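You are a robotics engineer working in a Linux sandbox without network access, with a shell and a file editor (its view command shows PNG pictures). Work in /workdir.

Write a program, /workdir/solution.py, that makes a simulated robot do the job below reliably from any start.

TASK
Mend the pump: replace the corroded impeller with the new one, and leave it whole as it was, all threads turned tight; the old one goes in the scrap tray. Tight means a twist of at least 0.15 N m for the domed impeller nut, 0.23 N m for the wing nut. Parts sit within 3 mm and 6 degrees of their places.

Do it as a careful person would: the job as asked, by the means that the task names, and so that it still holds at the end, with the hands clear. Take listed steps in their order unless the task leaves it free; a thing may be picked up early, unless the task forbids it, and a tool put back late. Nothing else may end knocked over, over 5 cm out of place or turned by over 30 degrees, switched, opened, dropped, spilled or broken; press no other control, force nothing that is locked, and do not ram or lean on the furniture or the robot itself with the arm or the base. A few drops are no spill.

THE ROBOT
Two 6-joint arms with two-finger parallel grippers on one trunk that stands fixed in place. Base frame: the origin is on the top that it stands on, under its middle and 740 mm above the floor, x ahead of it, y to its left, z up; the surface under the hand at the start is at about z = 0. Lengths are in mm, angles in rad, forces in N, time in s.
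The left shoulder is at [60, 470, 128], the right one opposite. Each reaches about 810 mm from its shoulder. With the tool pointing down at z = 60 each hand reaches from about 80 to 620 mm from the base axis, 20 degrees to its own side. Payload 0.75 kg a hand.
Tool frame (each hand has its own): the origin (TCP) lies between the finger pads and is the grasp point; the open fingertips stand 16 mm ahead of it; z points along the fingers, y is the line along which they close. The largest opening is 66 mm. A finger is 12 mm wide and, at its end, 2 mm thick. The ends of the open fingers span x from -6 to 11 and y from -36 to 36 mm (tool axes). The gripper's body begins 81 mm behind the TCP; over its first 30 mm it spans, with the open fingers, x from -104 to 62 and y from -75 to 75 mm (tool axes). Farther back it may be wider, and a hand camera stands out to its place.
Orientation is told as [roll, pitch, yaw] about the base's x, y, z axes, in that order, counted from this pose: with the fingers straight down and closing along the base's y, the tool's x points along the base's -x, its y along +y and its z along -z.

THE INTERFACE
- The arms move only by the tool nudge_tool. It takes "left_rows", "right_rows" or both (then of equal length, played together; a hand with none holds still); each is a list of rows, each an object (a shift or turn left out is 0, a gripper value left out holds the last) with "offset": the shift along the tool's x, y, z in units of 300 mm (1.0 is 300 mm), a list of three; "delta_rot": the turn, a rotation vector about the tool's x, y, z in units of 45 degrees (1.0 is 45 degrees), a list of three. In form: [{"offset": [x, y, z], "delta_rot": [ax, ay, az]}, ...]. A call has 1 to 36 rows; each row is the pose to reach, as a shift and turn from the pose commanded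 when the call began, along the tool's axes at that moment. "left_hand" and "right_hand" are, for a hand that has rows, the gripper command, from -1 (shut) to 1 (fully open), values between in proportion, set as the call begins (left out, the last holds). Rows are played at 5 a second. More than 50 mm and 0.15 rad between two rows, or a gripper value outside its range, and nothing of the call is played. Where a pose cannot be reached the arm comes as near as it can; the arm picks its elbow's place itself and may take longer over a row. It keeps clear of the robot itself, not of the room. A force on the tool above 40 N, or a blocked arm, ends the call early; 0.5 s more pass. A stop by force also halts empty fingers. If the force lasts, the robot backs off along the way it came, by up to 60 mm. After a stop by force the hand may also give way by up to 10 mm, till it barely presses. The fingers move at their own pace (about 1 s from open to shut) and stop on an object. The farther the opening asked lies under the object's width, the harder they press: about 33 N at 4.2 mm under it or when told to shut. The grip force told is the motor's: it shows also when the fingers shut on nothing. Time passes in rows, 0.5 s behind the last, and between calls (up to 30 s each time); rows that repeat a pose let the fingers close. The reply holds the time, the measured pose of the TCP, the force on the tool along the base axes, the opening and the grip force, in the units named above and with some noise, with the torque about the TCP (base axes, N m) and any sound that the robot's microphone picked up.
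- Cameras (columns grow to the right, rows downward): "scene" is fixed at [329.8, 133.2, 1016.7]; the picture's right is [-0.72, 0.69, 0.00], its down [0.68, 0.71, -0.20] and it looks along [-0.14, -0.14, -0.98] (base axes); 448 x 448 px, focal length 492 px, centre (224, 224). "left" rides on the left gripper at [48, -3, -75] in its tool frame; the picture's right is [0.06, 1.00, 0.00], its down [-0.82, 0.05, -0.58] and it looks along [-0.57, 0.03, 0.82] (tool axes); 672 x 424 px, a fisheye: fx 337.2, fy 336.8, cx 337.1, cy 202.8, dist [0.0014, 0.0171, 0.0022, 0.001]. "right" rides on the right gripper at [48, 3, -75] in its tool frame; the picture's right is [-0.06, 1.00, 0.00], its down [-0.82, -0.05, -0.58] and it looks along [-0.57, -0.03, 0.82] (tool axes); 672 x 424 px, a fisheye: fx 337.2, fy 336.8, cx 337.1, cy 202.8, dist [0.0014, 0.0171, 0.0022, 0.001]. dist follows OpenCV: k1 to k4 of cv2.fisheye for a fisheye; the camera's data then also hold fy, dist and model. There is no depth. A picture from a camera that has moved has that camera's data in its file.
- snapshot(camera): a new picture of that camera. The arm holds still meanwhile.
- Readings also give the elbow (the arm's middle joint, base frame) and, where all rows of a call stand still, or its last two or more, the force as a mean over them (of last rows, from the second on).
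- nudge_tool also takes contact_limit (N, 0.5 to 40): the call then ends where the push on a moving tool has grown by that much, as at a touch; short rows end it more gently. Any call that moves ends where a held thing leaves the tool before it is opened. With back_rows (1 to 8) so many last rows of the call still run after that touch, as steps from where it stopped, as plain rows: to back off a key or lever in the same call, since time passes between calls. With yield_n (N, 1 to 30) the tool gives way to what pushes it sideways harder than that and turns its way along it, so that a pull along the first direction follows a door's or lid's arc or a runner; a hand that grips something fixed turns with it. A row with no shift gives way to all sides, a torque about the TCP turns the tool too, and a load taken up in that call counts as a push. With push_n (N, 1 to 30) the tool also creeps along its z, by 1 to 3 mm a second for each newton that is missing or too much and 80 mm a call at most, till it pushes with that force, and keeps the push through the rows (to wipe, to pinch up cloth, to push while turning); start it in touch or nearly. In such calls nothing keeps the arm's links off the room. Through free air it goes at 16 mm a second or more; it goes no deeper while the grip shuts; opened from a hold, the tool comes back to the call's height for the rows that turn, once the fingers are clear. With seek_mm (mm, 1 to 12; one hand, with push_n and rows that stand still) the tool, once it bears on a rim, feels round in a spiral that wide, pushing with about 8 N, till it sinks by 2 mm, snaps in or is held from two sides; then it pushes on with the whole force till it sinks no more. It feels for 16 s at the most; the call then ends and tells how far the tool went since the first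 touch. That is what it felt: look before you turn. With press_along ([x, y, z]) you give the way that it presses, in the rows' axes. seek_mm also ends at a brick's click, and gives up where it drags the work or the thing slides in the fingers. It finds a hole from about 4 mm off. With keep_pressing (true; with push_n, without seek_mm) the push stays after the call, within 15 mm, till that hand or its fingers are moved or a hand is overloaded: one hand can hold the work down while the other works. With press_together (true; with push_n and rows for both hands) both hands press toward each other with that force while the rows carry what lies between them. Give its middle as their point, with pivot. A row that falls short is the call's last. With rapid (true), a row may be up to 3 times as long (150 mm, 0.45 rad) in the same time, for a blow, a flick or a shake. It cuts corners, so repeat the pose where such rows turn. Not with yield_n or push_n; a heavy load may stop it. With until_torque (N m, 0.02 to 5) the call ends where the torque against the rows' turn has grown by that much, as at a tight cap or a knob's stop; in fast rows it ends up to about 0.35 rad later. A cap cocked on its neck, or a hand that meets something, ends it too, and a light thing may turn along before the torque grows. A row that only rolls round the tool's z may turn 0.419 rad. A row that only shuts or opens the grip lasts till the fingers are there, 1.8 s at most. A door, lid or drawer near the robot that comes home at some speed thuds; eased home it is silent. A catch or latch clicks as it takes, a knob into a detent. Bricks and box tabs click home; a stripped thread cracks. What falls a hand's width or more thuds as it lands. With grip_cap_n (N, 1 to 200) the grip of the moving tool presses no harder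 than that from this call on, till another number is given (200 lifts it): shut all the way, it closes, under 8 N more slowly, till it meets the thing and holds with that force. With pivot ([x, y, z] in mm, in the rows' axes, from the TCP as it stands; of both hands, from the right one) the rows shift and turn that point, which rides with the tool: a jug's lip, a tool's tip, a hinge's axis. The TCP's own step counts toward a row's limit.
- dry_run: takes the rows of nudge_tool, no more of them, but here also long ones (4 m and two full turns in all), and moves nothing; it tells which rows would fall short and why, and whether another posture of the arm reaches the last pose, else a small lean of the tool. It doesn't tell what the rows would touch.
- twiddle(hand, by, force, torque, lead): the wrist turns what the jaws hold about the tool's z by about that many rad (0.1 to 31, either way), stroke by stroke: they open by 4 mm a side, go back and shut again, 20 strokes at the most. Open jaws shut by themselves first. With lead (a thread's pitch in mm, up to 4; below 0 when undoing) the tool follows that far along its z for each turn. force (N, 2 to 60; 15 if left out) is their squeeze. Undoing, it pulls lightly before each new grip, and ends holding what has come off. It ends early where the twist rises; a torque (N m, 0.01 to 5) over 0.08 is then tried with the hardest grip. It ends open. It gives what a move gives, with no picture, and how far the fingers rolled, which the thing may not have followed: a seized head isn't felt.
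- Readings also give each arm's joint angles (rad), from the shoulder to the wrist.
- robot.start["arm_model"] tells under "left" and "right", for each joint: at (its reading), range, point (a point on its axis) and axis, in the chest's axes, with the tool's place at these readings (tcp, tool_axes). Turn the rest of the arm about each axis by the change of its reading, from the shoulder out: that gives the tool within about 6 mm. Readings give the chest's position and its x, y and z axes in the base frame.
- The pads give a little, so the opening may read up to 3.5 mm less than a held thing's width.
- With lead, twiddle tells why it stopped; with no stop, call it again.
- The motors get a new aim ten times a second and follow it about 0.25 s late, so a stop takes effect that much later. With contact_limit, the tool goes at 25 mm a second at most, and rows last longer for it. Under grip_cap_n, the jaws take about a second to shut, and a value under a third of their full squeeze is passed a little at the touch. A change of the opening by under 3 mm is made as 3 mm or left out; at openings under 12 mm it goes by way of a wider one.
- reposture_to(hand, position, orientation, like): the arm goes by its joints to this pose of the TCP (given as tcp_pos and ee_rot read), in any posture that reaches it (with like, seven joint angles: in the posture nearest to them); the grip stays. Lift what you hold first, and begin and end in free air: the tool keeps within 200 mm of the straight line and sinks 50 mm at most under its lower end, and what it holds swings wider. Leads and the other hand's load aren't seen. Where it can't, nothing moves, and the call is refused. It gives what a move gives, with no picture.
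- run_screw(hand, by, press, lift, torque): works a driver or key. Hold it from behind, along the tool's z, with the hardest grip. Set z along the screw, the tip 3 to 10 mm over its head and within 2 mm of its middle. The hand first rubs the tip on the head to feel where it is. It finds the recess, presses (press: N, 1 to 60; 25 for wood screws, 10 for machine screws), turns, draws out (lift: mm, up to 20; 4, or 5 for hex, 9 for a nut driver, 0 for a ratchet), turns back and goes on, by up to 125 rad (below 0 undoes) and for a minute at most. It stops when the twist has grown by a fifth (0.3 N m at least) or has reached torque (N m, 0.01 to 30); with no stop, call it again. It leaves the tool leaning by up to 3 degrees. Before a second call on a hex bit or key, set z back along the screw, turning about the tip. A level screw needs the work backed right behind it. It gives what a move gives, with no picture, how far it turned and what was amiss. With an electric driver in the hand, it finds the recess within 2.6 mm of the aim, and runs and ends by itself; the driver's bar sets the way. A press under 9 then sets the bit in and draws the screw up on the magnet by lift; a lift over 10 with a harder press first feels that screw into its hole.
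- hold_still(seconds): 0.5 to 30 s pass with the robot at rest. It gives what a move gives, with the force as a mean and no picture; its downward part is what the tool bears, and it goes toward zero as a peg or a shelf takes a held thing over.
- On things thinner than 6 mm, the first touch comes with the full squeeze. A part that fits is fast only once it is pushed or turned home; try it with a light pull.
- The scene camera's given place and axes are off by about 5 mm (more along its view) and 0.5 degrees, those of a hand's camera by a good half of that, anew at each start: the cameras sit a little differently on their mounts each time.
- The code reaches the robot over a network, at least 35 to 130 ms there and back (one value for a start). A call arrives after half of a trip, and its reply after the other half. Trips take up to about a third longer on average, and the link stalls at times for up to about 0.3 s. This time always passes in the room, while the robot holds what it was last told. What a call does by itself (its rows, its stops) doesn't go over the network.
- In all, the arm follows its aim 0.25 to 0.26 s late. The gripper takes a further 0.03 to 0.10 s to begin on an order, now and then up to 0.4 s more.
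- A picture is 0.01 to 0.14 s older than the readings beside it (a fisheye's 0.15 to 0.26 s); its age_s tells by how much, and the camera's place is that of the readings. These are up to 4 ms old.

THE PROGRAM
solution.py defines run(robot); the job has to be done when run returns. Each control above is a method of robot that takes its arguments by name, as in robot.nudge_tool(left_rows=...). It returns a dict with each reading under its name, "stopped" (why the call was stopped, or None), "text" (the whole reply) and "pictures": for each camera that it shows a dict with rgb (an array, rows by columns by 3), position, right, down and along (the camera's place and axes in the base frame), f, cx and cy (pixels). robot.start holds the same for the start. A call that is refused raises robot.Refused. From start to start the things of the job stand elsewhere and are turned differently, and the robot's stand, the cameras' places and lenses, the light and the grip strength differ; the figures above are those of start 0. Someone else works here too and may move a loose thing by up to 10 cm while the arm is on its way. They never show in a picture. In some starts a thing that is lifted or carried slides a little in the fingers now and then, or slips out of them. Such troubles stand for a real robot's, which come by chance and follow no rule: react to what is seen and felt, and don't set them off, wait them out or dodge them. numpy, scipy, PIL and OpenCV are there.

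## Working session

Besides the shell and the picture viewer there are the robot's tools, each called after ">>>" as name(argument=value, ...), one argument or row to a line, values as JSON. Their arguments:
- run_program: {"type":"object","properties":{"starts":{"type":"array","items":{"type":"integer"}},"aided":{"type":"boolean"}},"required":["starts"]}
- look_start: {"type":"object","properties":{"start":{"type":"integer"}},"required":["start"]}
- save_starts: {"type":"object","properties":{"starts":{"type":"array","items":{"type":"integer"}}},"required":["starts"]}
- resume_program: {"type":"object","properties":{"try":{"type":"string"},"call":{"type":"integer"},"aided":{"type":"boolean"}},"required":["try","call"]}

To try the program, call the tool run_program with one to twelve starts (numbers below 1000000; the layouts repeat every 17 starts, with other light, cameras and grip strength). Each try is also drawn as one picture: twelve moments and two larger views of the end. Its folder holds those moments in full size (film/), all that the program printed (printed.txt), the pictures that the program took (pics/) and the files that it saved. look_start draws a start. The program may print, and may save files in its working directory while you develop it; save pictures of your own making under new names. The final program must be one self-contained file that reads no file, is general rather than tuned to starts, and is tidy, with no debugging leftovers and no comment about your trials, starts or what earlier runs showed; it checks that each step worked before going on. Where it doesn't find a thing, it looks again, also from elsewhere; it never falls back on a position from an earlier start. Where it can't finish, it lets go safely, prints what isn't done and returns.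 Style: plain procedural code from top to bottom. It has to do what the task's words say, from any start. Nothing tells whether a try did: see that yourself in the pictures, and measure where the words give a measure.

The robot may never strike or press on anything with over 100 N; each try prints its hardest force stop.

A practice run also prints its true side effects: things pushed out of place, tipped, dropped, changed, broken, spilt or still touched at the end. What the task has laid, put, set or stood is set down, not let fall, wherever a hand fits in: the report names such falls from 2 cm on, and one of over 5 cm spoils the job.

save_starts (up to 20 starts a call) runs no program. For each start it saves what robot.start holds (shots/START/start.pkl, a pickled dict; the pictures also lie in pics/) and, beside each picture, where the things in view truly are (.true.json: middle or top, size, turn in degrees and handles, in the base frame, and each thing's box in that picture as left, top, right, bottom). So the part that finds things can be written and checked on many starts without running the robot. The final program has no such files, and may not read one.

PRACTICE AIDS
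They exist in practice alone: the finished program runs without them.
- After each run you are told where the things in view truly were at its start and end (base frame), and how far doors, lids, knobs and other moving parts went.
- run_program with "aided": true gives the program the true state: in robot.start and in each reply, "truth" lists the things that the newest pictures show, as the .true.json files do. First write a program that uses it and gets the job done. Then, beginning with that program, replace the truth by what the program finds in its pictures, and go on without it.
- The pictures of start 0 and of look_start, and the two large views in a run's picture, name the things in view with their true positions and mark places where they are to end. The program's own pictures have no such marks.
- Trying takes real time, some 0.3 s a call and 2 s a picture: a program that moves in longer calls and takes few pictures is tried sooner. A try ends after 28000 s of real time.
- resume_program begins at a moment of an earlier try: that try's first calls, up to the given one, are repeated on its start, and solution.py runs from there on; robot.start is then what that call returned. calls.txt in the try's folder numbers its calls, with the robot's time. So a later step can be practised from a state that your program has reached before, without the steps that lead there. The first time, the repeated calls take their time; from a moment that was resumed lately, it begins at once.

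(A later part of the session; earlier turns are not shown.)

```bash
cd /workdir; cat dev/core.py
```

```text
"""Mend the pump: swap the corroded impeller for the new one and close the pump again."""
from types import SimpleNamespace

import cv2
import numpy as np
from numpy.linalg import inv, norm
from scipy.spatial import ConvexHull
from scipy.spatial.transform import Rotation

PI = np.pi
HANDS = ('left', 'right')
DOWN = np.diag([-1.0, 1.0, -1.0])
O = (0, 0)
JOINTS = [0, 1, 3, 4, 5, 6]
FRICTION = np.array([4.2, 8.0, 8.0, 3.0, 2.5, 4.0]) * 1e-3
S = SimpleNamespace()


class Failed(Exception):
    """A step that could not be done."""


# ---------------------------------------------------------------- poses

def rot(v):
    return cv2.Rodrigues(np.array(v, float))[0]


def rotvec(R):
    return Rotation.from_matrix(R).as_rotvec()


def frame(p=(0, 0, 0), R=np.eye(3)):
    T = np.eye(4)
    T[:3, :3], T[:3, 3] = R, p
    return T


def upright(p, yaw=0.0):
    return frame(p, rot([0, 0, yaw]))


def downward(p, yaw=0.0):
    return frame(p, rot([0, 0, yaw]) @ DOWN)


def apply(T, P):
    return np.asarray(P, float) @ T[:3, :3].T + T[:3, 3]


def squared(M):
    u, _, v = np.linalg.svd(M)
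    return u @ v


def twist(x, c=np.zeros(3)):
    """Shift x[:3] and turn x[3:] about the point c."""
    R = rot(x[3:])
    return frame(c - R @ c + x[:3], R)


def untwist(T, c=np.zeros(3)):
    return np.r_[apply(T, c) - c, rotvec(T[:3, :3])]


def gap(T, goal):
    """The shift and turn from T to the goal, in the base's axes."""
    return np.r_[goal[:3, 3] - T[:3, 3], rotvec(goal[:3, :3] @ T[:3, :3].T)]


def wrap(a, period=2 * PI):
    return (a + period / 2) % period - period / 2


def heading(T):
    """Yaw of a frame, upright or downward, taken from its y axis."""
    return np.arctan2(-T[0, 1], T[1, 1])


def lean(T):
    return np.arccos(np.clip(T[2, 2], -1, 1))


def raised(T, dz):
    return frame([0, 0, dz]) @ T


TIP = frame([0, 0, 15])


# ---------------------------------------------------------------- shapes
# An outline is an array of points with their tangents; a solid is a set of bounding planes.

def arc(c, r, z, n, a0=0.0, a1=2 * PI):
    a = a0 + (a1 - a0) * (np.arange(n) + 0.5) / n
    return np.c_[c[0] + r * np.cos(a), c[1] + r * np.sin(a), np.full(n, z), -np.sin(a), np.cos(a), np.zeros(n)]


def line(a, b, n):
    a, b = np.array(a, float), np.array(b, float)
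    return np.c_[a + np.outer((np.arange(n) + 0.5) / n, b - a), np.tile((b - a) / norm(b - a), (n, 1))]


def chain(points, n):
    return np.vstack([line(a, b, n) for a, b in zip(points, points[1:])])


def loop(xy, z, n):
    return np.vstack([line([*xy[i - 1], z], [*xy[i], z], n) for i in range(len(xy))])


def corners(x0, x1, y0, y1):
    return np.array([[x0, y0], [x1, y0], [x1, y1], [x0, y1]], float)


def lozenge(z, big=43.2, small=11.2):
    b = np.arccos((big - small) / STUD)
    c, s = np.cos(b), np.sin(b)
    half = np.vstack([arc((STUD, 0), small, z, 10, -b, b), line([STUD + small * c, small * s, z], [big * c, big * s, z], 20),
                      arc((0, 0), big, z, 22, b, PI - b), line([-big * c, big * s, z], [-STUD - small * c, small * s, z], 20)])
    return np.vstack([half, half * [-1, -1, 1, -1, -1, 1]])


def solid(P, grow=-0.5):
    planes = np.unique(np.round(ConvexHull(np.array(P, float)).equations, 4), axis=0)
    planes[:, 3] -= grow
    return planes


def prism(xy, z0, z1, grow=-0.5):
    return solid([[p[0], p[1], z] for p in xy for z in (z0, z1)], grow)


def drum(c, r, z0, z1, grow=-0.5):
    return prism(arc(c, r, 0, 20), z0, z1, grow)


def moved_edges(T, M):
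    return np.c_[apply(T, M[:, :3]), M[:, 3:] @ T[:3, :3].T]


def repeated(M, n):
    """An outline n times round the z axis."""
    return np.vstack([moved_edges(upright([0, 0, 0], 2 * PI * k / n), M) for k in range(n)])


def moved_solids(T, solids):
    back = inv(T)
    return [planes @ back for planes in solids]


def hidden(P, eye, solids):
    """Which of the points P a solid hides from the eye."""
    out = np.zeros(len(P), bool)
    for planes in solids:
        a, b = P @ planes[:, :3].T + planes[:, 3], eye @ planes[:, :3].T + planes[:, 3]
        t = a / np.where(a == b, 1e-9, a - b)
        enter = np.where((a > 0) & (b <= 0), t, 0).max(1)
        leave = np.where((a <= 0) & (b > 0), t, 1).min(1)
        out |= (enter < leave) & ~((a > 0) & (b > 0)).any(1)
    return out


def shape(edges, solids=(), posts=(), middle=(0, 0, 0)):
    """A thing's edges, what of it blocks the view, and its round posts (x, y, radius, foot, top)."""
    return SimpleNamespace(edges=np.vstack(edges), solids=list(solids), posts=list(posts), middle=np.array(middle, float))


def joined(*placed):
    """Several shapes, each with its pose, as one."""
    return shape([moved_edges(T, s.edges) for s, T in placed],
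                 [p for s, T in placed for p in moved_solids(T, s.solids)],
                 [(*apply(T, [x, y, 0])[:2], r, z0 + T[2, 3], z1 + T[2, 3]) for s, T in placed for x, y, r, z0, z1 in s.posts],
                 apply(placed[0][1], placed[0][0].middle))


def finger_edges(width):
    out = []
    for s in (-1, 1):
        y = s * width / 2
        out += [line([8.3, y, 16.3], [-1.25, y, 16.3], 14)[1:-1], line([-1.25, y, 16.3], [-19.67, y + s * 5.12, -35], 30),
                line([8.5, y + s * 2.03, 16.3], [15.77, y + s * 17.99, -20], 24)]
    return shape(out)


def finger_solids(width, grow=1.0):
    front = [(8.5, 0, 16.3), (-1.3, 0, 16.3), (8.5, 2, 16.3), (-1.3, 2, 16.3), (-24, 6, -47), (-24, 29, -47), (21, 29, -47), (21, 6, -47)]
    root = [(x, d, z) for x, z in ((-24, -47), (21, -47), (30, -55), (30, -81), (-24, -81)) for d in (6, 33)]
    return [solid([(x, s * (width / 2 + d), z) for x, d, z in part], grow) for s in (-1, 1) for part in (front, root)]


# ---------------------------------------------------------------- pictures

def project(pic, P):
    """Pixels of points given in the camera's axes."""
    P = np.atleast_2d(P)
    if pic.dist is None:
        return P[:, :2] / np.maximum(P[:, 2:], 1e-3) * pic.f + pic.centre
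    r = np.hypot(P[:, 0], P[:, 1]) + 1e-9
    a = np.arctan2(r, P[:, 2])
    return P[:, :2] * (a * np.polyval(pic.dist, a * a) / r)[:, None] * pic.f + pic.centre


def sight(pic, uv):
    """Unit rays of pixels, in the camera's axes."""
    m = (np.atleast_2d(uv) - pic.centre) / pic.f
    if pic.dist is None:
        return np.c_[m, np.ones(len(m))] / np.sqrt(1 + (m * m).sum(1))[:, None]
    a = r = norm(m, axis=1) + 1e-9
    for _ in range(8):
        a = r / np.polyval(pic.dist, a * a)
    return np.c_[m * (np.sin(a) / r)[:, None], np.cos(a)]


def on_level(pic, uv, z):
    """Where the rays of pixels meet the height z."""
    d = sight(pic, uv) @ pic.pose[:3, :3].T
    return pic.pose[:3, 3] + d * ((z - pic.pose[2, 3]) / np.minimum(d[:, 2], -1e-3))[:, None]


def in_picture(pic, uv, margin=3):
    return ((uv > margin) & (uv < np.array(pic.rgb.shape[1::-1]) - 1 - margin)).all(1)


def picture(raw, hand=None):
    pic = SimpleNamespace(rgb=np.asarray(raw['rgb']), hand=hand, centre=np.array([raw['cx'], raw['cy']]), blocks=[], grain=None)
    pic.f = np.array([raw['f'], raw.get('fy', raw['f'])])
    pic.dist = np.r_[np.array(raw['dist'])[::-1], 1.0] if 'dist' in raw else None
    pic.pose = pic.told = frame(raw['position'], squared(np.array([raw['right'], raw['down'], raw['along']]).T))
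    pic.tones = cv2.GaussianBlur(16 * np.sqrt(pic.rgb.astype(np.float32) + 4), (0, 0), 0.7)
    if hand:
        pic.q, pic.width = S.arms[hand].q, S.now[hand + '_width']
        place_camera(pic)
    return pic


def place_camera(pic):
    """Give a hand's picture its camera pose by the present calibration."""
    pic.pose = camera_pose(pic, S.x)
    pic.mount = mount(pic.hand, S.x)
    pic.tool = pic.pose @ inv(pic.mount)
    pic.blocks = moved_solids(inv(pic.mount), finger_solids(pic.width))


def snapshot(camera):
    raw = S.robot.snapshot(camera=camera)['pictures'][camera]
    return picture(raw, camera if camera in HANDS else None)


def outline(eye, thing):
    """A thing's edges, with the flanks of its round posts as the eye sees them."""
    parts = [thing.edges]
    for x, y, r, z0, z1 in thing.posts:
        d = eye[:2] - [x, y]
        if norm(d) > 1.3 * r:
            for a in np.arctan2(d[1], d[0]) + np.array([-1, 1]) * np.arccos(r / norm(d)):
                p = [x + r * np.cos(a), y + r * np.sin(a)]
                parts.append(line([*p, z0], [*p, z1], 8))
    return np.vstack(parts)


def in_view(pic, T, thing):
    """The outline of a thing at T (in the camera's axes) that this picture can show."""
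    eye = inv(T)[:3, 3]
    M = outline(eye, thing)
    uv, _, stretch = drawn(pic, T, M)
    M = M[in_picture(pic, uv) & (stretch * norm(M[:, :3] - eye, axis=1) > 0.25 * pic.f[0])]
    return M[~hidden(M[:, :3], eye, thing.solids + moved_solids(inv(T), pic.blocks))]


def drawn(pic, T, M):
    """Pixels, normals and pixels per millimetre of an outline."""
    P = apply(T, M[:, :3])
    uv = project(pic, P)
    t = (project(pic, P + 0.1 * M[:, 3:] @ T[:3, :3].T) - uv) * 10
    stretch = norm(t, axis=1) + 1e-9
    return uv, np.c_[-t[:, 1], t[:, 0]] / stretch[:, None], stretch


def nearest_edges(pic, uv, n, sigma):
    """Distance along each normal to the likeliest edge, and a weight for it."""
    reach = int(2.5 * sigma + 2)
    s = np.arange(-reach, reach + 0.1, 0.5)
    cut = 0
    for side in (-1.5, 0, 1.5):
        q = (uv[:, None] + s[None, :, None] * n[:, None] + side * (n[:, ::-1] * [1, -1])[:, None]).astype(np.float32)
        cut = cut + cv2.remap(pic.tones, q[..., 0], q[..., 1], cv2.INTER_LINEAR, borderMode=cv2.BORDER_REPLICATE) / 3
    s, m = s[2:-2], norm(cut[:, 4:] - cut[:, :-4], axis=2) / 2
    mid = m[:, 1:-1]
    merit = np.where((mid >= m[:, :-2]) & (mid > m[:, 2:]) & (mid > 2.5), np.sqrt(mid) * np.exp(-0.5 * (s[1:-1] / sigma) ** 2), 0)
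    i, j = np.arange(len(uv)), merit.argmax(1) + 1
    a, b, c = m[i, j - 1], m[i, j], m[i, j + 1]
    weight = np.where(merit.max(1) > 0, np.minimum(b / 12, 1), 0)
    return np.where(weight > 0, s[j] + 0.25 * (a - c) / np.minimum(a - 2 * b + c, -1e-6), 0), weight


def refine(pic, T, thing, spread, sigmas=(3, 2, 1.5, 1, 1, 1), about=None):
    """Fit the pose T (in the camera's axes) of a thing to the picture's edges; spread is its doubt about the pose `about`."""
    c = thing.middle
    prior = inv(np.diag(np.square(spread)) if np.ndim(spread) == 1 else spread)
    back = inv(T if about is None else about)
    steps = np.diag([1e-2] * 3 + [1e-4] * 3)
    for sigma in sigmas:
        M = in_view(pic, T, thing)
        if len(M) < 12:
            return SimpleNamespace(T=T, score=0.0, count=0, info=np.zeros((6, 6)), edges=M)
        uv, n, _ = drawn(pic, T, M)
        off, weight = nearest_edges(pic, uv, n, sigma)
        J = np.array([((project(pic, apply(T @ twist(e, c), M[:, :3])) - uv) * n).sum(1) / e.sum() for e in steps]).T
        x0, x = untwist(back @ T, c), np.zeros(6)
        for _ in range(5):
            w = 0.5 * weight / (1 + ((off - J @ x) / (0.5 * sigma)) ** 2) / sigma ** 2
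            info = J.T @ (J * w[:, None])
            x = np.linalg.solve(info + prior, J.T @ (w * off) - prior @ x0)
        T = T @ twist(x, c)
    score = np.mean(np.sqrt(weight) * np.exp(-0.5 * ((off - J @ x) / 0.7) ** 2))
    return SimpleNamespace(T=T, score=score, count=len(M), info=info, edges=M)


def best_shifts(pic, T, thing, reach, keep=1):
    """Slide a thing's outline over the picture: the best matches, each as (merit, pose)."""
    if pic.grain is None:
        gx, gy = (cv2.Sobel(pic.tones, cv2.CV_32F, *d) / 8 for d in ((1, 0), (0, 1)))
        a, b, c = (gx * gx).sum(2), (gx * gy).sum(2), (gy * gy).sum(2)
        pic.grain = cv2.GaussianBlur(np.dstack([a - c, 2 * b]) / (a + c + 30)[..., None], (0, 0), 1.2)
    M = in_view(pic, T, thing)
    if len(M) < 12:
        return []
    uv, n, _ = drawn(pic, T, M[::1 + len(M) // 200])
    grain = cv2.copyMakeBorder(pic.grain, reach, reach, reach, reach, cv2.BORDER_CONSTANT)
    size = 2 * reach + 1
    merit = np.zeros((size, size), np.float32)
    for (u, v), (a, b) in zip(np.round(uv).astype(int), n):
        merit += grain[v:v + size, u:u + size] @ np.float32([a * a - b * b, 2 * a * b]) / len(uv)
    out, middle = [], apply(T, thing.middle)
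    for _ in range(keep):
        v, u = np.unravel_index(merit.argmax(), merit.shape)
        ray = sight(pic, project(pic, middle) + [u - reach, v - reach])[0]
        out.append((merit[v, u], frame(ray * norm(middle) - middle) @ T))
        merit[max(v - 4, 0):v + 5, max(u - 4, 0):u + 5] = -1
    return out


def search(pic, guesses, thing, reach, spread, tries=4):
    """The best fit of a thing near any of the guessed poses (in the camera's axes)."""
    found = sorted((m for T in guesses for m in best_shifts(pic, T, thing, reach, 2)), key=lambda m: -m[0])
    fits = [refine(pic, T, thing, spread, (4, 3, 2, 1.5, 1, 1, 1)) for _, T in found[:tries]]
    return max(fits, key=lambda f: f.score, default=SimpleNamespace(T=guesses[0], score=0.0, count=0))


# ---------------------------------------------------------------- the arms
# S.x holds, for each arm, six joint offsets, two sags and six errors of the camera's mount; then the pump's x, y and yaw.

def forward(hand, q):
    """The tool's pose at these joint angles, and its Jacobian."""
    arm = S.arms[hand]
    T, axes = S.chest, []
    for axis, point, turn in zip(arm.axes, arm.points, q - arm.at):
        axes.append((T[:3, :3] @ axis, apply(T, point)))
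        T = T @ twist(np.r_[0, 0, 0, axis * turn], point)
    T = T @ arm.tool
    a, p = np.array(axes).transpose(1, 0, 2)
    return T, np.hstack([np.cross(a, T[:3, 3] - p), a]).T


def read_joints(hand):
    """Joint angles from the pose reading, which is finer than the joints' own."""
    goal = read_pose(hand)
    q = np.array(S.now[hand + '_joint angles'])[JOINTS]
    weights = np.array([1, 1, 1, 100, 100, 100])
    for _ in range(3):
        T, J = forward(hand, q)
        J = J * weights[:, None]
        q = q + np.linalg.solve(J.T @ J + 100 * np.eye(6), J.T @ (gap(T, goal) * weights))
    return q


def read_pose(hand):
    return frame(S.now[hand + '_tcp_pos'], Rotation.from_euler('xyz', S.now[hand + '_ee_rot']).as_matrix() @ DOWN)


def true_pose(hand, q, x):
    """The tool's pose and Jacobian at these readings, with the joints' offsets and sag."""
    own = x[14 * HANDS.index(hand):]
    q = q + own[:6]
    lever = forward(hand, q)[1][2, 1:3] / 400
    return forward(hand, q + np.r_[0, own[6:8] * lever, 0, 0, 0])


def mount(hand, x):
    return twist(x[14 * HANDS.index(hand) + 8:][:6], S.arms[hand].mount[:3, 3]) @ S.arms[hand].mount


def camera_pose(pic, x):
    read = pic.told @ inv(S.arms[pic.hand].mount)
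    return true_pose(pic.hand, pic.q, x)[0] @ inv(forward(pic.hand, pic.q)[0]) @ read @ mount(pic.hand, x)


def tool(hand):
    return true_pose(hand, S.arms[hand].q, S.x)[0]


def pump_pose(x=None):
    x = S.x if x is None else x
    return upright([x[28], x[29], 0], x[30])


def foresee(expect, c):
    """How the pose expect(x) changes with the calibration, as twists about c."""
    T = expect(S.x)
    back = inv(T)
    steps = np.diag(np.where(np.diag(S.P) > 0.1, 1e-2, 1e-4))
    return T, np.array([untwist(back @ expect(S.x + e), c) / e.sum() for e in steps]).T


def learn(expect, fit, c, slack):
    """Take a fitted pose into the calibration (an iterated Kalman step)."""
    noise = inv(fit.info + np.diag([1e-3] * 3 + [1.0] * 3)) + np.diag(np.square(slack))
    before = S.x
    for _ in range(2):
        T, H = foresee(expect, c)
        gain = S.P @ H.T @ inv(H @ S.P @ H.T + noise)
        S.x = before + gain @ (untwist(inv(T) @ fit.T, c) + H @ (S.x - before))
    S.P = S.P - gain @ H @ S.P


def solve_arm(hand, goal, q):
    """The readings at which the tool truly stands at the goal, going on from q; None if out of reach."""
    for _ in range(25):
        T, J = true_pose(hand, q, S.x)
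        miss = gap(T, goal)
        if norm(miss[:3]) < 0.02 and norm(miss[3:]) < 1e-4:
            limits = S.arms[hand].limits
            return q if ((q > limits[:, 0] + 0.04) & (q < limits[:, 1] - 0.04)).all() and q[2] > 0.2 else None
        step = np.linalg.lstsq(J, miss, rcond=None)[0]
        q = q + step * min(1, 0.4 / np.abs(step).max())
    return None


def call(control, **arguments):
    reply = getattr(S.robot, control)(**arguments)
    S.now.update(reply)
    for hand in HANDS:
        S.arms[hand].q = read_joints(hand)
    return reply


def as_row(T):
    return {'offset': (T[:3, 3] / 300).tolist(), 'delta_rot': (rotvec(T[:3, :3]) / (PI / 4)).tolist()}


def nudge(hand, rows, opening=None, **options):
    if opening is not None:
        options[hand + '_hand'] = float(np.clip(opening / 33 - 1, -1, 1))
    return call('nudge_tool', **{hand + '_rows': rows}, **options)


def send(hand, aims, **options):
    """Command these joint angles in turn, with rows put in where a step would be too long."""
    arm = S.arms[hand]
    steps = [arm.aim]
    for aim in aims:
        step = gap(forward(hand, steps[-1])[0], forward(hand, aim)[0])
        steps += list(np.linspace(steps[-1], aim, int(max(norm(step[:3]) / 45, norm(step[3:]) / 0.14)) + 2)[1:])
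    for i in range(1, len(steps), 36):
        back = inv(forward(hand, arm.aim)[0])
        reply = nudge(hand, [as_row(back @ forward(hand, aim)[0]) for aim in steps[i:i + 36]], **options)
        if reply['stopped']:
            lose_aim(hand)
            break
        arm.aim = steps[i:i + 36][-1]
    return reply


def play(hand, path, free=True, **options):
    """Lead the joints through a path, each commanded ahead by its droop and friction, and learn these from where they end."""
    arm = S.arms[hand]
    start, last, aims, side = arm.q, arm.q, [arm.aim], np.zeros(6)
    for point in path:
        going = np.abs(point - last) > 0.0007
        side, last = np.where(going, np.sign(point - last), side), np.where(going, point, last)
        aims.append(np.where(going, point + arm.lead[:, 0] + side * arm.lead[:, 1], aims[-1]))
    reply = send(hand, aims[1:], **options)
    arm.doubt[:, 0, 0] += 3e-4 ** 2 + (0.008 * np.abs(arm.q - start)[:5].max()) ** 2
    for j in np.flatnonzero(side) if free and not reply['stopped'] else []:
        H = np.array([1, side[j]])
        gain = arm.doubt[j] @ H / (H @ arm.doubt[j] @ H + 1.3e-3 ** 2)
        arm.lead[j] += gain * (arm.aim[j] - arm.q[j] - H @ arm.lead[j])
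        arm.doubt[j] -= np.outer(gain, H @ arm.doubt[j])
    arm.lead[:, 1] = np.clip(arm.lead[:, 1], 0.3 * FRICTION, 1.8 * FRICTION)
    return reply


def rest(hand, goal, rows=1, **options):
    """Command a pose near by with no lead for friction, so that whatever holds the hand may guide it."""
    arm = S.arms[hand]
    q = solve_arm(hand, goal, arm.q)
    if q is None:
        raise Failed(f'the {hand} arm cannot reach {goal[:3, 3].round()}')
    return send(hand, [q + arm.lead[:, 0]] * rows, **options)


def lose_aim(hand):
    """After a stop the commanded pose is known only roughly."""
    arm = S.arms[hand]
    arm.aim = arm.q + arm.lead[:, 0]
    arm.doubt[:, 0, 0] += FRICTION ** 2


def route(hand, goal, step, start=None, q=None):
    """Joint angles along the straight way to the goal, rolling whichever way the wrist allows; None if there is none."""
    start = tool(hand) if start is None else start
    q = S.arms[hand].q if q is None else q
    D = start[:3, :3].T @ goal[:3, :3]
    roll = np.arctan2(D[1, 0] - D[0, 1], D[0, 0] + D[1, 1])
    tip = rotvec(D @ rot([0, 0, -roll]))
    shift = goal[:3, 3] - start[:3, 3]
    for roll in (roll, roll - np.copysign(2 * PI, roll)):
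        n = int(max(norm(shift) / step, np.hypot(norm(tip), roll) / 0.11)) + 1
        path = [q]
        for s in np.arange(1, n + 1) / n:
            between = frame(start[:3, 3] + s * shift, start[:3, :3] @ rot(s * tip) @ rot([0, 0, s * roll]))
            path.append(solve_arm(hand, between, path[-1]))
            if path[-1] is None:
                break
        else:
            return path[1:]
    return None


def move(hand, goal, within=None, step=30.0, **options):
    """Go straight to the goal; with `within`, correct until the fingertips are that near."""
    path = route(hand, goal, step)
    if path is None:
        raise Failed(f'the {hand} arm cannot reach {goal[:3, 3].round()}')
    reply = play(hand, path + path[-1:] * (2 if len(path) > 1 else 1), **options)
    for _ in range(4 if within and not reply['stopped'] else 0):
        T, J = true_pose(hand, S.arms[hand].q, S.x)
        miss = gap(T @ TIP, goal @ TIP)
        across = goal[:3, :2].T @ miss[:3]
        if norm(across) > 3 or abs(goal[:3, 2] @ miss[:3]) > 0.6 + within or norm(miss[3:]) > 0.025:
            q = solve_arm(hand, goal, S.arms[hand].q)
        elif norm(across) > within:
            swing = goal[:3, :2].T @ (J[:3] + np.cross(J[3:].T, T[:3, :3] @ TIP[:3, 3]).T)
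            q = S.arms[hand].q + np.r_[0, 0, 0, np.linalg.solve(swing[:, 3:5], across), 0]
        else:
            break
        reply = play(hand, [q, q])
    return reply


def roll(hand, angle, pitch=0.0, step=0.39, wait=0, **options):
    """Turn the wrist alone, following a thread of this pitch; a positive angle screws in."""
    arm = S.arms[hand]
    n = int(abs(angle) / step) + 1
    rows = [{'offset': [0, 0, a * pitch / (600 * PI)], 'delta_rot': [0, 0, a * 4 / PI]} for a in np.arange(1, n + 1) * angle / n]
    reply = nudge(hand, [{}] * wait + rows, **options)
    if reply['stopped']:
        angle = arm.aim[5] - arm.q[5] - arm.lead[5, 0]
        arm.doubt[:, 0, 0] += (FRICTION / 2) ** 2
    goal = forward(hand, arm.aim)[0] @ frame([0, 0, angle * pitch / (2 * PI)], rot([0, 0, angle]))
    arm.aim = arm.aim - [0, 0, 0, 0, 0, angle]
    for _ in range(2):
        T, J = forward(hand, arm.aim)
        arm.aim = arm.aim + np.linalg.solve(J, gap(T, goal))
    return reply


def grip(hand, opening, **options):
    return nudge(hand, [{}], opening, **options)[hand + '_width']


def wake(robot):
    S.robot, S.now, S.arms = robot, dict(robot.start), {}
    S.chest = frame(np.round(S.now['chest position']), squared(np.array(S.now['chest axes']).T))
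    for hand in HANDS:
        model = S.now['arm_model'][hand]
        axes, points, at, limits = (np.array(model[k], float)[JOINTS] for k in ('axis', 'point', 'at', 'range'))
        S.arms[hand] = SimpleNamespace(axes=axes / norm(axes, axis=1)[:, None], points=points, at=at, limits=limits,
                                       q=at, aim=at, lead=np.c_[np.zeros(6), FRICTION],
                                       doubt=np.array([np.diag([0.01, 0.3 * f]) ** 2 for f in FRICTION]),
                                       tool=frame(model['tcp'], squared(np.array(model['tool_axes']).T)),
                                       mount=inv(read_pose(hand)) @ picture(S.now['pictures'][hand]).told)
    S.x = np.zeros(31)
    S.P = np.diag(np.square(2 * [0.015, 0.015, 0.02, 0.04, 0.04, 0.05, 0.01, 0.01, 2.5, 2.5, 2.5, 0.005, 0.005, 0.005] + [30, 30, 0.2]))


def calibrate_mount(pic):
    """Find how the camera sits on the hand from the outline of the open fingers."""
    fingers = finger_edges(pic.width)
    pic.blocks = []
    fit = search(pic, [frame([0, 0, dz]) @ inv(pic.mount) for dz in (-4, 0, 4)], fingers, 22, [3, 3, 3, 0.006, 0.006, 0.006])
    if fit.score > 0.6:
        learn(lambda x: inv(mount(pic.hand, x)), fit, fingers.middle, [0.1, 0.1, 0.1, 0.002, 0.002, 0.002])
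    place_camera(pic)
    return fit


# ---------------------------------------------------------------- the parts
# The pump's frame: origin on the bench under the shaft, x along the studs, y toward the outlet.

STUD = 58.0
BOLTS = [(a * 55, b * 50.2) for a in (-1, 1) for b in (-1, 1)]
MOTOR = shape([loop(corners(-66.5, 66.5, -61.7, 61.7), z, 24) for z in (0, 6)] + [lozenge(85)[::2]]
              + [loop(arc(c, 6.8, 0, 6, -PI / 6, 11 * PI / 6)[:, :2], 12.2, 2) for c in BOLTS],
              [prism(corners(-66.5, 66.5, -61.7, 61.7), -5, 6, -0.3), drum(O, 44, 6, 85), prism(lozenge(0)[::4], 85, 96),
               prism(corners(-19, 19, -61, -40), 28, 72)], middle=(0, 0, 125))
CASING = shape([lozenge(28.7), arc(O, 17.6, 56.5, 50), arc(O, 13.9, 56.5, 44), loop(corners(-3.1, 3.1, -43.6, -30), 29.8, 4)],
               [prism(lozenge(0)[::4], 0, 6), prism(lozenge(0)[::4], 25.5, 28.7), drum(O, 42, 0, 28.7), drum(O, 17.6, 28, 56.5),
                prism(corners(-10, 10, 40, 66), 5, 25), drum((STUD, 0), 9, 0, 31), drum((-STUD, 0), 9, 0, 31)],
               [(0, 0, 17.6, 31, 55)], (0, 0, 40))
WING_HUB = shape([arc(O, 8.4, 10.0, 24)], [drum(O, 8.5, 0, 10), prism(corners(-17, 17, -2, 2), 4, 22)], middle=(0, 0, 10))
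STUDS = [(STUD, 0), (-STUD, 0)]
FLANGE = shape([lozenge(96, 41.6, 10.8), arc(O, 41.3, 96, 80), arc(O, 35.45, 97.6, 80)] + [arc(c, 2.9, 138.1, 12) for c in STUDS],
               [drum(c, 4, 96, 137.3, -0.3) for c in STUDS], [(*c, 4, 98, 137) for c in STUDS])
SHAFT = shape([arc(O, 13.6, 107.2, 30), arc(O, 6.1, 125.7, 20), arc(O, 2.9, 137.5, 12)],
              [drum(O, 6.1, 96, 125.7, -0.3), drum(O, 4, 96, 136.7, -0.3)], [(0, 0, 6.1, 108, 124.7), (0, 0, 4, 127.7, 136.5)])
EAR = [(5.6, 10.0), (12.3, 21.9), (16.8, 20.7), (16.7, 12.3), (8.4, 0.9)]
WING_NUT = shape([arc(O, 8.4, 10, 40), arc(O, 8.4, 0, 40), arc(O, 4.2, 10, 24)]
                 + [repeated(chain([(x, y, z) for x, z in EAR], 7), 2) for y in (-1.65, 1.65)]
                 + [repeated(line((x, -1.65, z), (x, 1.65, z), 3), 2) for x, z in EAR[1:4]],
                 [drum(O, 8.4, 0, 10, -0.3)] + [solid([(s * x, y, z) for x, z in EAR for y in (-1.65, 1.65)], -0.3) for s in (-1, 1)],
                 [(0, 0, 8.4, 0, 10)], (0, 0, 10))
DOMED_NUT = shape([arc(O, 10.1, 0, 40), arc(O, 10.1, 12.8, 40), arc(O, 8.6, 16.6, 40)],
                  [drum(O, 10.1, 0, 12.8, -0.3), drum(O, 8.6, 12, 16.6, -0.3)], [(0, 0, 10.1, 0, 12.8)], (0, 0, 10))
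VANE = [(12, 0, 12), (16.1, 4.9, 12), (18.6, 11.3, 12), (18, 20.3, 12)]
IMPELLER = shape([arc(O, 27.6, 3, 70), arc(O, 11.3, 20, 44), arc(O, 6.7, 20, 24, 0.46, 2 * PI - 0.46),
                  chain([(6, 3, 20), (8.9, 3, 20), (8.9, -3, 20), (6, -3, 20)], 4), repeated(chain(VANE, 4), 6)],
                 [drum(O, 11.3, 0, 20, -0.3), drum(O, 27.6, 0, 3, -0.3)], [(0, 0, 11.3, 12, 20)], (0, 0, 15))
```

```bash
cd /workdir; cat dev/dbg.py dev/xlib.py dev/x9.py; cat dev/off.py
```

```text
# ---------------------------------------------------------------- debugging (never in the final program)
import pickle, copy
np.set_printoptions(precision=2, suppress=True, linewidth=170)
LOG = []
_snapshot = snapshot
def snapshot(camera):
    pic = _snapshot(camera)
    rec = {k: v for k, v in vars(pic).items() if k not in ('tones', 'grain', 'rgb')}
    rec['jpg'] = cv2.imencode('.png', pic.rgb)[1]
    rec['x'] = S.x.copy(); rec['t'] = S.now['t']; rec['tag'] = getattr(S, 'tag', '')
    pic.n = len(LOG)
    if not LOG: pickle.dump((S.arms, S.chest), open('arms.pkl', 'wb'))
    LOG.append(1); pickle.dump(rec, open('pics.pkl', 'ab'))
    return pic
def show(h, tag=''):
    r = S.now; T = tool(h)
    print(f"{S.robot.n}[{tag}] t {r['t']} p {T[:3,3]} tilt {np.degrees(T[:2,2])} yaw {np.degrees(heading(T)):.1f} q6 {S.arms[h].q[5]:.2f} F {r[h+'_wrist_force']} T {r[h+'_torque']} w {r[h+'_width']} g {r[h+'_gripper_force']} {(r['stopped'] or '')[:70]}")
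def extra(reply):
    known = ('t:', 'left_', 'right_', 'chest', 'left joints', 'right joints')
    print('   >>', ' | '.join(l for l in reply['text'].split('\n') if not l.startswith(known)))
def truth(name=None, cam='scene'):
    r = S.robot.snapshot(camera=cam)
    return [(t['name'], t.get('centre'), t['yaw'], t.get('tilt')) for t in r.get('truth', []) if name is None or name in t['name']]
def overlay(pic, fit, name):
    im = cv2.resize(np.ascontiguousarray(pic.rgb[:, :, ::-1]), None, fx=2, fy=2, interpolation=cv2.INTER_CUBIC)
    if fit.count:
        for u, v in project(pic, apply(fit.T, fit.edges[:, :3])): cv2.circle(im, (int(round(2 * u + .5)), int(round(2 * v + .5))), 0, (0, 255, 0), -1)
    cv2.imwrite(f'ov_{getattr(pic, "n", 0):03d}_{name}.jpg', im, [1, 92])
class Counted:
    """Counts calls and saves the program's state before each, so that a run can be resumed anywhere."""
    def __init__(self, robot, n=0):
        self.robot, self.n, self.start, self.Refused = robot, n, robot.start, robot.Refused
    def __getattr__(self, name):
        def f(**a):
            if name != 'dry_run':
                pickle.dump((self.n, {k: v for k, v in vars(S).items() if k not in ('robot', 'now', 'pics')}), open('states.pkl', 'ab'))
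            r = getattr(self.robot, name)(**a); self.n += 1
            if name == 'snapshot': self.pic = self.n
            return r
        return f
def load_state(robot, run, n):
    f = open(f'/workdir/runs/{run}/states.pkl', 'rb')
    while True:
        try: k, st = pickle.load(f)
        except EOFError: break
        if k >= n: break
    vars(S).update(st); S.robot = Counted(robot, n); S.now = dict(robot.start)
_wake = wake
def wake(robot):
    _wake(Counted(robot))
def see_pump(pic, thing, wide=False):
    expect = lambda x: inv(camera_pose(pic, x)) @ pump_pose(x)
    T, H = foresee(expect, thing.middle)
    slack = np.array([0.5, 0.5, 0.4, 0.003, 0.003, 0.003])
    spread = H @ S.P @ H.T + np.diag(np.square(2 * slack))
    if wide:
        fit = search(pic, [T @ twist(np.array([0, 0, dz, 0, 0, a]), thing.middle) for dz in (-7, 7) for a in (-.09, -.03, .03, .09)], thing, 60, [8, 8, 8, .05, .05, .05], 6)
    else:
        fit = search(pic, [T], thing, 10, spread, 2)
    print('pump fit', round(fit.score, 2), fit.count, untwist(inv(T) @ fit.T, thing.middle) * [1, 1, 1, 57, 57, 57])
    overlay(pic, fit, 'pump')
    if fit.score > .45:
        learn(expect, fit, thing.middle, slack); place_camera(pic)
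    return pic.pose @ fit.T
_play = play
def play(hand, path, **options):
    arm = S.arms[hand]; q0 = arm.q
    r = _play(hand, path, **options)
    if getattr(S, 'verbose', 0):
        print('   play', len(path), 'asked', ((path[-1] - q0) * 1e3).round(1), 'miss', ((arm.q - path[-1]) * 1e3).round(1), 'fr', (arm.lead[:, 1] * 1e3).round(1), 'mm', (forward(hand, arm.q)[0][:3, 3] - forward(hand, path[-1])[0][:3, 3]).round(1))
    return r
def tr(name, cam):
    out = [t for t in S.robot.snapshot(camera=cam).get('truth', []) if name in t['name']]
    print('   truth', [(t['name'], t.get('centre'), t['yaw'], t.get('tilt')) for t in out]); return out
def sh(h, tag):
    a = S.arms[h]; show(h, tag); print('        aim-q-droop', ((a.aim - a.q - a.lead[:, 0]) * 1e3).round(1))
def unscrew(h, T0, opening, pitch, first):
    for k in range(25):
        rest(h, raised(T0, pitch / 2 * k), 5, opening=0)
        roll(h, -PI, pitch, step=.39 if k else .12); show(h, f'st{k + 1}')
        if k >= first:
            T = tool(h); move(h, raised(T, 3)); dz = tool(h)[2, 3] - T[2, 3]; show(h, f'pull {dz:.1f}')
            if S.now[h + '_wrist_force'][2] > -6: return
            rest(h, raised(T0, pitch / 2 * (k + 1)) @ frame(R=rot([0, 0, -PI])))
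        roll(h, PI, wait=3, opening=opening)
def park(h, p, yaw, z, opening):
    T = tool(h); move(h, raised(T, 225 - T[2, 3])); move(h, downward([*p, 225], yaw)); move(h, downward([*p, z + 8], yaw), within=1); show(h, 'hover')
    r = move(h, downward([*p, z - 6], yaw), step=1.5, contact_limit=8); show(h, 'touch')
    snapshot(h)
    grip(h, opening); move(h, raised(tool(h), 30)); snapshot(h)
    move(h, raised(tool(h), 40)); snapshot(h)
    T = tool(h); move(h, raised(T, 225 - T[2, 3]))
def see(pic, thing, T, reach=14, sp=(3, 3, 1, .01, .01, .08), name='x'):
    f = search(pic, [inv(pic.pose) @ T], thing, reach, sp); overlay(pic, f, name)
    W = pic.pose @ f.T; t = inv(pic.tool) @ W
    print('   saw', name, round(f.score, 2), f.count, W[:3, 3], np.degrees([heading(W), lean(W)]), 'in tool', t[:3, 3], np.degrees(t[:2, 2]))
    return W
def run(robot):
    load_state(robot, '015_start6', 353)
    for h in HANDS: S.arms[h].q = read_joints(h)
    h = 'left'; S.tag = 'new'
    OPEN = joined((MOTOR, frame()), (FLANGE, frame()), (SHAFT, frame()))
    c = pump_pose()[:3, 3]
    move(h, downward(c + [0, 0, 190], -3.14), opening=45); see_pump(snapshot(h), OPEN)
    I = upright([202, -86, 0], np.radians(167))
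    move(h, downward([190, -30, 185], -1.57))
    for yaw, z, x in ((-1.57, 90, 0), (-1.57, 60, -20), (-1.57, 50, 10)):
        move(h, downward(I[:3, 3] + [0, 0, z], yaw) @ frame([x, 0, 0]), within=1); W = see(snapshot(h), IMPELLER, I, name='imp')
    I = upright([*W[:2, 3], 0], heading(W))
    G = downward(I[:3, 3] + [0, 0, 30.5], -1.57)
    move(h, G, within=.7, step=8); show(h, 'down'); see(snapshot(h), IMPELLER, I, name='imp')
    rest(h, G, 5, opening=0); show(h, 'grip'); W = see(snapshot(h), IMPELLER, I, name='imp'); held = inv(tool(h)) @ W
    move(h, raised(G, 60)); move(h, downward([190, -50, 160], -1.57)); move(h, downward([170, 20, 185], -1.57))
    W = see(snapshot(h), IMPELLER, tool(h) @ held, sp=(2, 2, 2, .03, .03, .05), name='held'); held = inv(tool(h)) @ W; tr('new', h)
    seat = lambda z: pump_pose() @ frame([0, 0, z]) @ inv(held)
    move(h, seat(150), within=.7); pic = snapshot(h)
    W = see(pic, IMPELLER, tool(h) @ held, sp=(2, 2, 2, .03, .03, .05), name='held'); held = inv(tool(h)) @ W
    pic.blocks += moved_solids(inv(pic.pose) @ W, IMPELLER.solids); see_pump(pic, OPEN); tr('new', h)
    move(h, seat(129), within=.5, step=6); show(h, 'over'); pic = snapshot(h)
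    W = see(pic, IMPELLER, tool(h) @ held, sp=(2, 2, 2, .03, .03, .05), name='held'); tr('new', h)
    pic.blocks += moved_solids(inv(pic.pose) @ W, IMPELLER.solids); see_pump(pic, OPEN); print(inv(pump_pose()) @ pic.tool @ held)
    for k in range(3):
        r = move(h, seat(102), step=1.5, contact_limit=8); show(h, 'push'); print((inv(pump_pose()) @ tool(h) @ held)[:3, 3]); tr('new', h)
        if (tool(h) @ held)[2, 3] < 109: break
        r = nudge(h, [{}] * 3, push_n=10, seek_mm=3); show(h, 'seek'); extra(r); lose_aim(h); tr('new', h)
    grip(h, 36); move(h, raised(tool(h), 40)); see_pump(snapshot(h), OPEN); tr('new', h)
    S.tag = 'newon'
    for yaw, z, back in ((0, 175, 5), (-1.57, 160, 0), (-3.1, 160, 0), (1.57, 175, 5)):
        move(h, downward(c + [0, 0, z], yaw) @ frame([back, 0, 0]), opening=66); see_pump(snapshot(h), joined((MOTOR, frame()), (FLANGE, frame())))
    S.robot.hold_still(seconds=.7)
"""Offline helpers: load logged pictures, draw models, fit model parameters."""
import sys, pickle, glob, types
sys.path.insert(0, '/workdir/dev')
import core
from core import *
np.set_printoptions(precision=2, suppress=True, linewidth=170)
def load(run):
    d = glob.glob(f'/workdir/runs/{run}*')[0]
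    S.arms, S.chest = pickle.load(open(d + '/arms.pkl', 'rb'))
    f, out = open(d + '/pics.pkl', 'rb'), []
    while True:
        try: r = pickle.load(f)
        except EOFError: break
        p = SimpleNamespace(**r); p.rgb = cv2.imdecode(r['jpg'], 1); p.grain = None
        p.tones = cv2.GaussianBlur(16 * np.sqrt(p.rgb.astype(np.float32) + 4), (0, 0), 0.7)
        p.name = f'{run}:{len(out)}'; out.append(p)
    return out
def crop(pic, T, thing=None, half=22, size=300, mid=(0, 0, 0), gain=1):
    c = apply(T, mid); uv = project(pic, c)[0]; k = size / (2 * half * pic.f[0] / norm(c))
    A = np.array([[k, 0, size / 2 - k * uv[0]], [0, k, size / 2 - k * uv[1]]])
    im = cv2.warpAffine(np.ascontiguousarray(np.clip(pic.rgb[:, :, ::-1] * float(gain), 0, 255).astype(np.uint8)), A, (size, size), flags=cv2.INTER_CUBIC)
    if thing is not None:
        M = in_view(pic, T, thing)
        if len(M):
            for u, v in project(pic, apply(T, M[:, :3])) @ A[:, :2].T + A[:, 2]: cv2.circle(im, (int(round(u)), int(round(v))), 0, (0, 255, 0), -1)
    cv2.putText(im, pic.name, (2, 12), 0, .4, (255, 255, 255)); return im
def sheet(ims, cols, name='/tmp/m.png'):
    ims = list(ims) + [np.zeros_like(ims[0])] * (-len(ims) % cols)
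    cv2.imwrite(name, np.vstack([np.hstack(ims[i:i + cols]) for i in range(0, len(ims), cols)]))
def bundle(build, params, views, free=None, sigmas=(3, 2, 1.5, 1, 1)):
    """views: [pic, T (camera axes), spread6]; returns params, refined views, scores"""
    names = list(free or params); params = dict(params); T0 = [v[1] for v in views]; Ts = list(T0)
    for sigma in sigmas:
        th = build(**params); n = len(names); A = np.zeros((n + 6 * len(views),) * 2); b = np.zeros(len(A)); sc = []
        rows = []
        for i, (pic, _, spread) in enumerate(views):
            T = Ts[i]; allM = outline(inv(T)[:3, 3], th); M = in_view(pic, T, th)
            idx = [int(np.argmin(np.abs(allM - m).sum(1))) for m in M]
            uv, nn, _ = drawn(pic, T, M); off, w = nearest_edges(pic, uv, nn, sigma)
            J = np.zeros((len(M), len(A)))
            for k, nm in enumerate(names):
                M2 = outline(inv(T)[:3, 3], build(**{**params, nm: params[nm] + 1e-3}))[idx]
                J[:, k] = ((project(pic, apply(T, M2[:, :3])) - uv) * nn).sum(1) / 1e-3
            for k, e in enumerate(np.diag([1e-2] * 3 + [1e-4] * 3)):
                J[:, n + 6 * i + k] = ((project(pic, apply(T @ twist(e, th.middle), M[:, :3])) - uv) * nn).sum(1) / e.sum()
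            rows.append((J, off, w))
        prior = np.r_[np.full(n, 1.0), np.concatenate([1 / np.square(v[2]) for v in views])]
        x0 = np.r_[np.zeros(n), np.concatenate([untwist(inv(a) @ t, th.middle) for a, t in zip(T0, Ts)])]
        J, off, w0 = (np.concatenate([r[k] for r in rows]) for k in range(3)); x = np.zeros(len(A))
        for _ in range(6):
            w = .5 * w0 / (1 + ((off - J @ x) / (.5 * sigma)) ** 2) / sigma ** 2
            x = np.linalg.solve(J.T @ (J * w[:, None]) + np.diag(prior), J.T @ (w * off) - prior * x0)
        for k, nm in enumerate(names): params[nm] += x[k]
        Ts = [T @ twist(x[n + 6 * i:][:6], th.middle) for i, T in enumerate(Ts)]
        sc = [np.mean(np.sqrt(w) * np.exp(-.5 * ((o - j @ x) / .7) ** 2)) for j, o, w in rows]
    print({k: round(float(v), 2) for k, v in params.items()}); print('scores', np.array(sc))
    return params, Ts
```

```bash
cd /workdir; sed -i 's/((-1.57, 90, 0), (-1.57, 60, -20), (-1.57, 50, 10))/((-1.57, 90, 0), (-1.57, 65, 10), (-1.57, 50, 10))/' dev/x9.py; cat dev/core.py dev/dbg.py dev/xlib.py dev/x9.py > solution.py; cat runs/016_start6/printed.txt | tail -20; cat dev/fit1.py dev/fit2.py
```

```text
pump fit 0.73 482 [ 0.06  0.16 -0.3  -0.28 -0.01  0.06]
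   saw imp 0.53 234 [196.34 -87.36  -0.03] [167.5    0.14] in tool [-0.94 -5.47 89.47] [-0.12  0.07]
Traceback (most recent call last):
  File "solution.py", line 739, in run
    move(h, downward(I[:3, 3] + [0, 0, z], yaw) @ frame([x, 0, 0]), within=1); W = see(snapshot(h), IMPELLER, I, name='imp')
    ~~~~^^^^^^^^^^^^^^^^^^^^^^^^^^^^^^^^^^^^^^^^^^^^^^^^^^^^^^^^^^^^^^^^^^^^^
  File "solution.py", line 535, in move
    raise Failed(f'the {hand} arm cannot reach {goal[:3, 3].round()}')
<run_path>.Failed: the left arm cannot reach [ 202. -106.   60.]
import sys; sys.path.insert(0,'/workdir/dev')
from off import *
P={p.name:p for p in load('013')+load('014')+load('015')}
def views(spec, th, reach=14, sp=(1.5,1.5,.7,.01,.01,.05)):
    V=[]
    for names,T in spec:
        for n in names.split():
            p=P[n]; f=search(p,[inv(p.pose)@T],th,reach,sp); 
            Tw=p.pose@f.T; c=apply(Tw,th.middle); e=p.pose[:3,3]; c=e+(c-e)*(T[2,3]+th.middle[2]-e[2])/(c[2]-e[2])
            V.append([p,inv(p.pose)@upright([c[0],c[1],T[2,3]],heading(Tw)),np.array(sp)])
    return V
def wing(r=8.4,h=10.4,ri=4.6,t=1.9,ax=6.5,bx=13.5,bz=22,cx=16.8,cz=20,dx=16.5,dz=13,ez=3):
    prof=[(ax,h),(bx,bz),(cx,cz),(dx,dz),(8.4,ez)]
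    e=[chain([(x,y,z) for x,z in prof],7) for y in (-t,t)]+[line((x,-t,z),(x,t,z),3) for x,z in prof[1:4]]
    w=[solid([(s*x,y,z) for x,z in prof for y in (-t,t)],-.3) for s in (-1,1)]
    return shape([arc(O,r,h,40),arc(O,r,0,40),arc(O,ri,h,24),repeated(np.vstack(e),2)],[drum(O,r,0,h,-.3)]+w,[(0,0,r,0,h)],(0,0,10))
def dome(r=9.8,h=11,z=10,R=9):
    return shape([arc(O,r,0,40),arc(O,r,h,40)],[drum(O,r,0,h,-.3),drum(O,7.5,h,16)],[(0,0,r,0,h)],(0,0,10),[(z,R)])
def imp(R=27,d=3,hub=12,top=20,bore=6.9,kw=3,kd=9.4,hv=12,hv2=12,t=1.25,r1=17,r2=22,r3=27,a0=0,a1=16,a2=32,a3=48):
    pts=[np.array([r*np.cos(np.radians(a)),r*np.sin(np.radians(a)),z]) for r,a,z in ((12,a0,hv),(r1,a1,hv+(hv2-hv)/3),(r2,a2,hv+(hv2-hv)*2/3),(r3,a3,hv2))]
    e=[];w=[]
    for a,b in zip(pts,pts[1:]):
        n=np.cross(b-a,[0,0,1]);n*=t/norm(n)
        e+=[line(a+n,b+n,4),line(a-n,b-n,4)]
    e.append(line(b+n,b-n,2))
    k=np.sqrt(bore**2-kw**2);b0=np.arcsin(kw/bore)
    return shape([arc(O,R,d,70),arc(O,hub,top,44),arc(O,bore,top,24,b0,2*PI-b0),chain([(k,kw,top),(kd,kw,top),(kd,-kw,top),(k,-kw,top)],4),repeated(np.vstack(e),6)],[drum(O,hub,0,top,-.3),drum(O,R,0,d,-.3)],[(0,0,hub,hv,top)],(0,0,15))
import inspect
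def dflt(f): return {k:float(v.default) for k,v in inspect.signature(f).parameters.items()}
ims=[]
def go(f,spec,half,free=None,**k):
    V=views(spec,f(),**k); prm,Ts=bundle(f,dflt(f),V,free); th=f(**prm)
    for v,T in zip(V,Ts):
        W=v[0].pose@T; print('  ',v[0].name,W[:3,3],np.degrees([heading(W),lean(W)]))
        ims.append(crop(v[0],T,th,half,300,th.middle,1.3))
if __name__=='__main__':
  go(wing,[('013:3 013:8 013:9 014:4 014:5 014:6',upright([39.5,232,0],np.radians(-100))),('013:10',upright([90.5,198,0],np.radians(-100))),('013:5',upright([162,11,127],-PI/2))],22)
  go(dome,[('014:4 014:5 014:6',upright([19,179,0])),('014:0 014:1 013:22 013:24',upright([163,69,127]))],18,sp=(1.5,1.5,.7,.01,.01,.001))
  go(imp,[('015:17 015:18 015:19 015:20',upright([176,-49,0],np.radians(167))),('015:23 015:24',upright([199,-85,0],np.radians(167))),('015:14 015:16',upright([176,-49,0],np.radians(167)))],33)
  sheet(ims,6)
from fit1 import *
def opened(big=43.2,small=11.2,g=40,gz=97,s=34.5,sz=100,sr=3.9,st=136,tr=3.3,hr=6,hz=125,t=137,seal=14,sealz=107,X=58):
    studs=[(X,0),(-X,0)]
    return shape([MOTOR.edges,lozenge(96,big,small),arc(O,g,gz,80),arc(O,s,sz,80),arc(O,seal,sealz,30),arc(O,tr,t,16),arc(O,hr,hz,20)]+[arc(c,tr,st,16) for c in studs],
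      MOTOR.solids+[drum(c,sr,96,st-.8,-.3) for c in studs]+[drum(O,hr,96,hz,-.3),drum(O,sr,96,t-.8,-.3),drum(O,s,96,sz,-.3)],
      [(*c,sr,98,st-1) for c in studs]+[(0,0,hr,108,hz-1),(0,0,sr,hz+2,t-1)],(0,0,120))
V=[[P[n],inv(P[n].pose)@upright([P[n].x[28],P[n].x[29],0],P[n].x[30]),np.array([1,1,.7,.004,.004,.004])] for n in '015:9 015:10 015:11 015:12 015:13'.split()]
prm,Ts=bundle(opened,dflt(opened),V,sigmas=(4,4,3,3,2,1.5,1,1)); th=opened(**prm)
for v,T in zip(V,Ts):
    print(untwist(inv(v[1])@T,th.middle)*[1,1,1,57,57,57]); ims.append(crop(v[0],T,th,62,500,th.middle,1.3))
sheet(ims[:3]+ims[4:],2)
def dome2(r=10,h=11,r2=8.3,h2=13.5,z=10.7,R=8.3):
    return shape([arc(O,r,0,40),arc(O,r,h,40),arc(O,r2,h2,30)],[drum(O,r,0,h,-.3),drum(O,7,h,16)],[(0,0,r,0,h)],(0,0,10),[(z,R)])
V=[[P[n],inv(P[n].pose)@upright([P[n].x[28],P[n].x[29],127]),np.array([.5,.5,.3,.003,.003,.003])] for n in '014:0 014:1 013:22 013:23 013:24'.split()]+[[P[n],inv(P[n].pose)@upright([19.3,178.8,0]),np.array([.7,.7,.5,.004,.004,.004])] for n in '014:4 014:5 014:6'.split()]
prm,Ts=bundle(dome2,dflt(dome2),V,sigmas=(3,3,2,1.5,1,1)); th=dome2(**prm)
sheet([crop(v[0],T,th,16,300,th.middle,1.3) for v,T in zip(V,Ts)],4,'/tmp/m2.png')
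```

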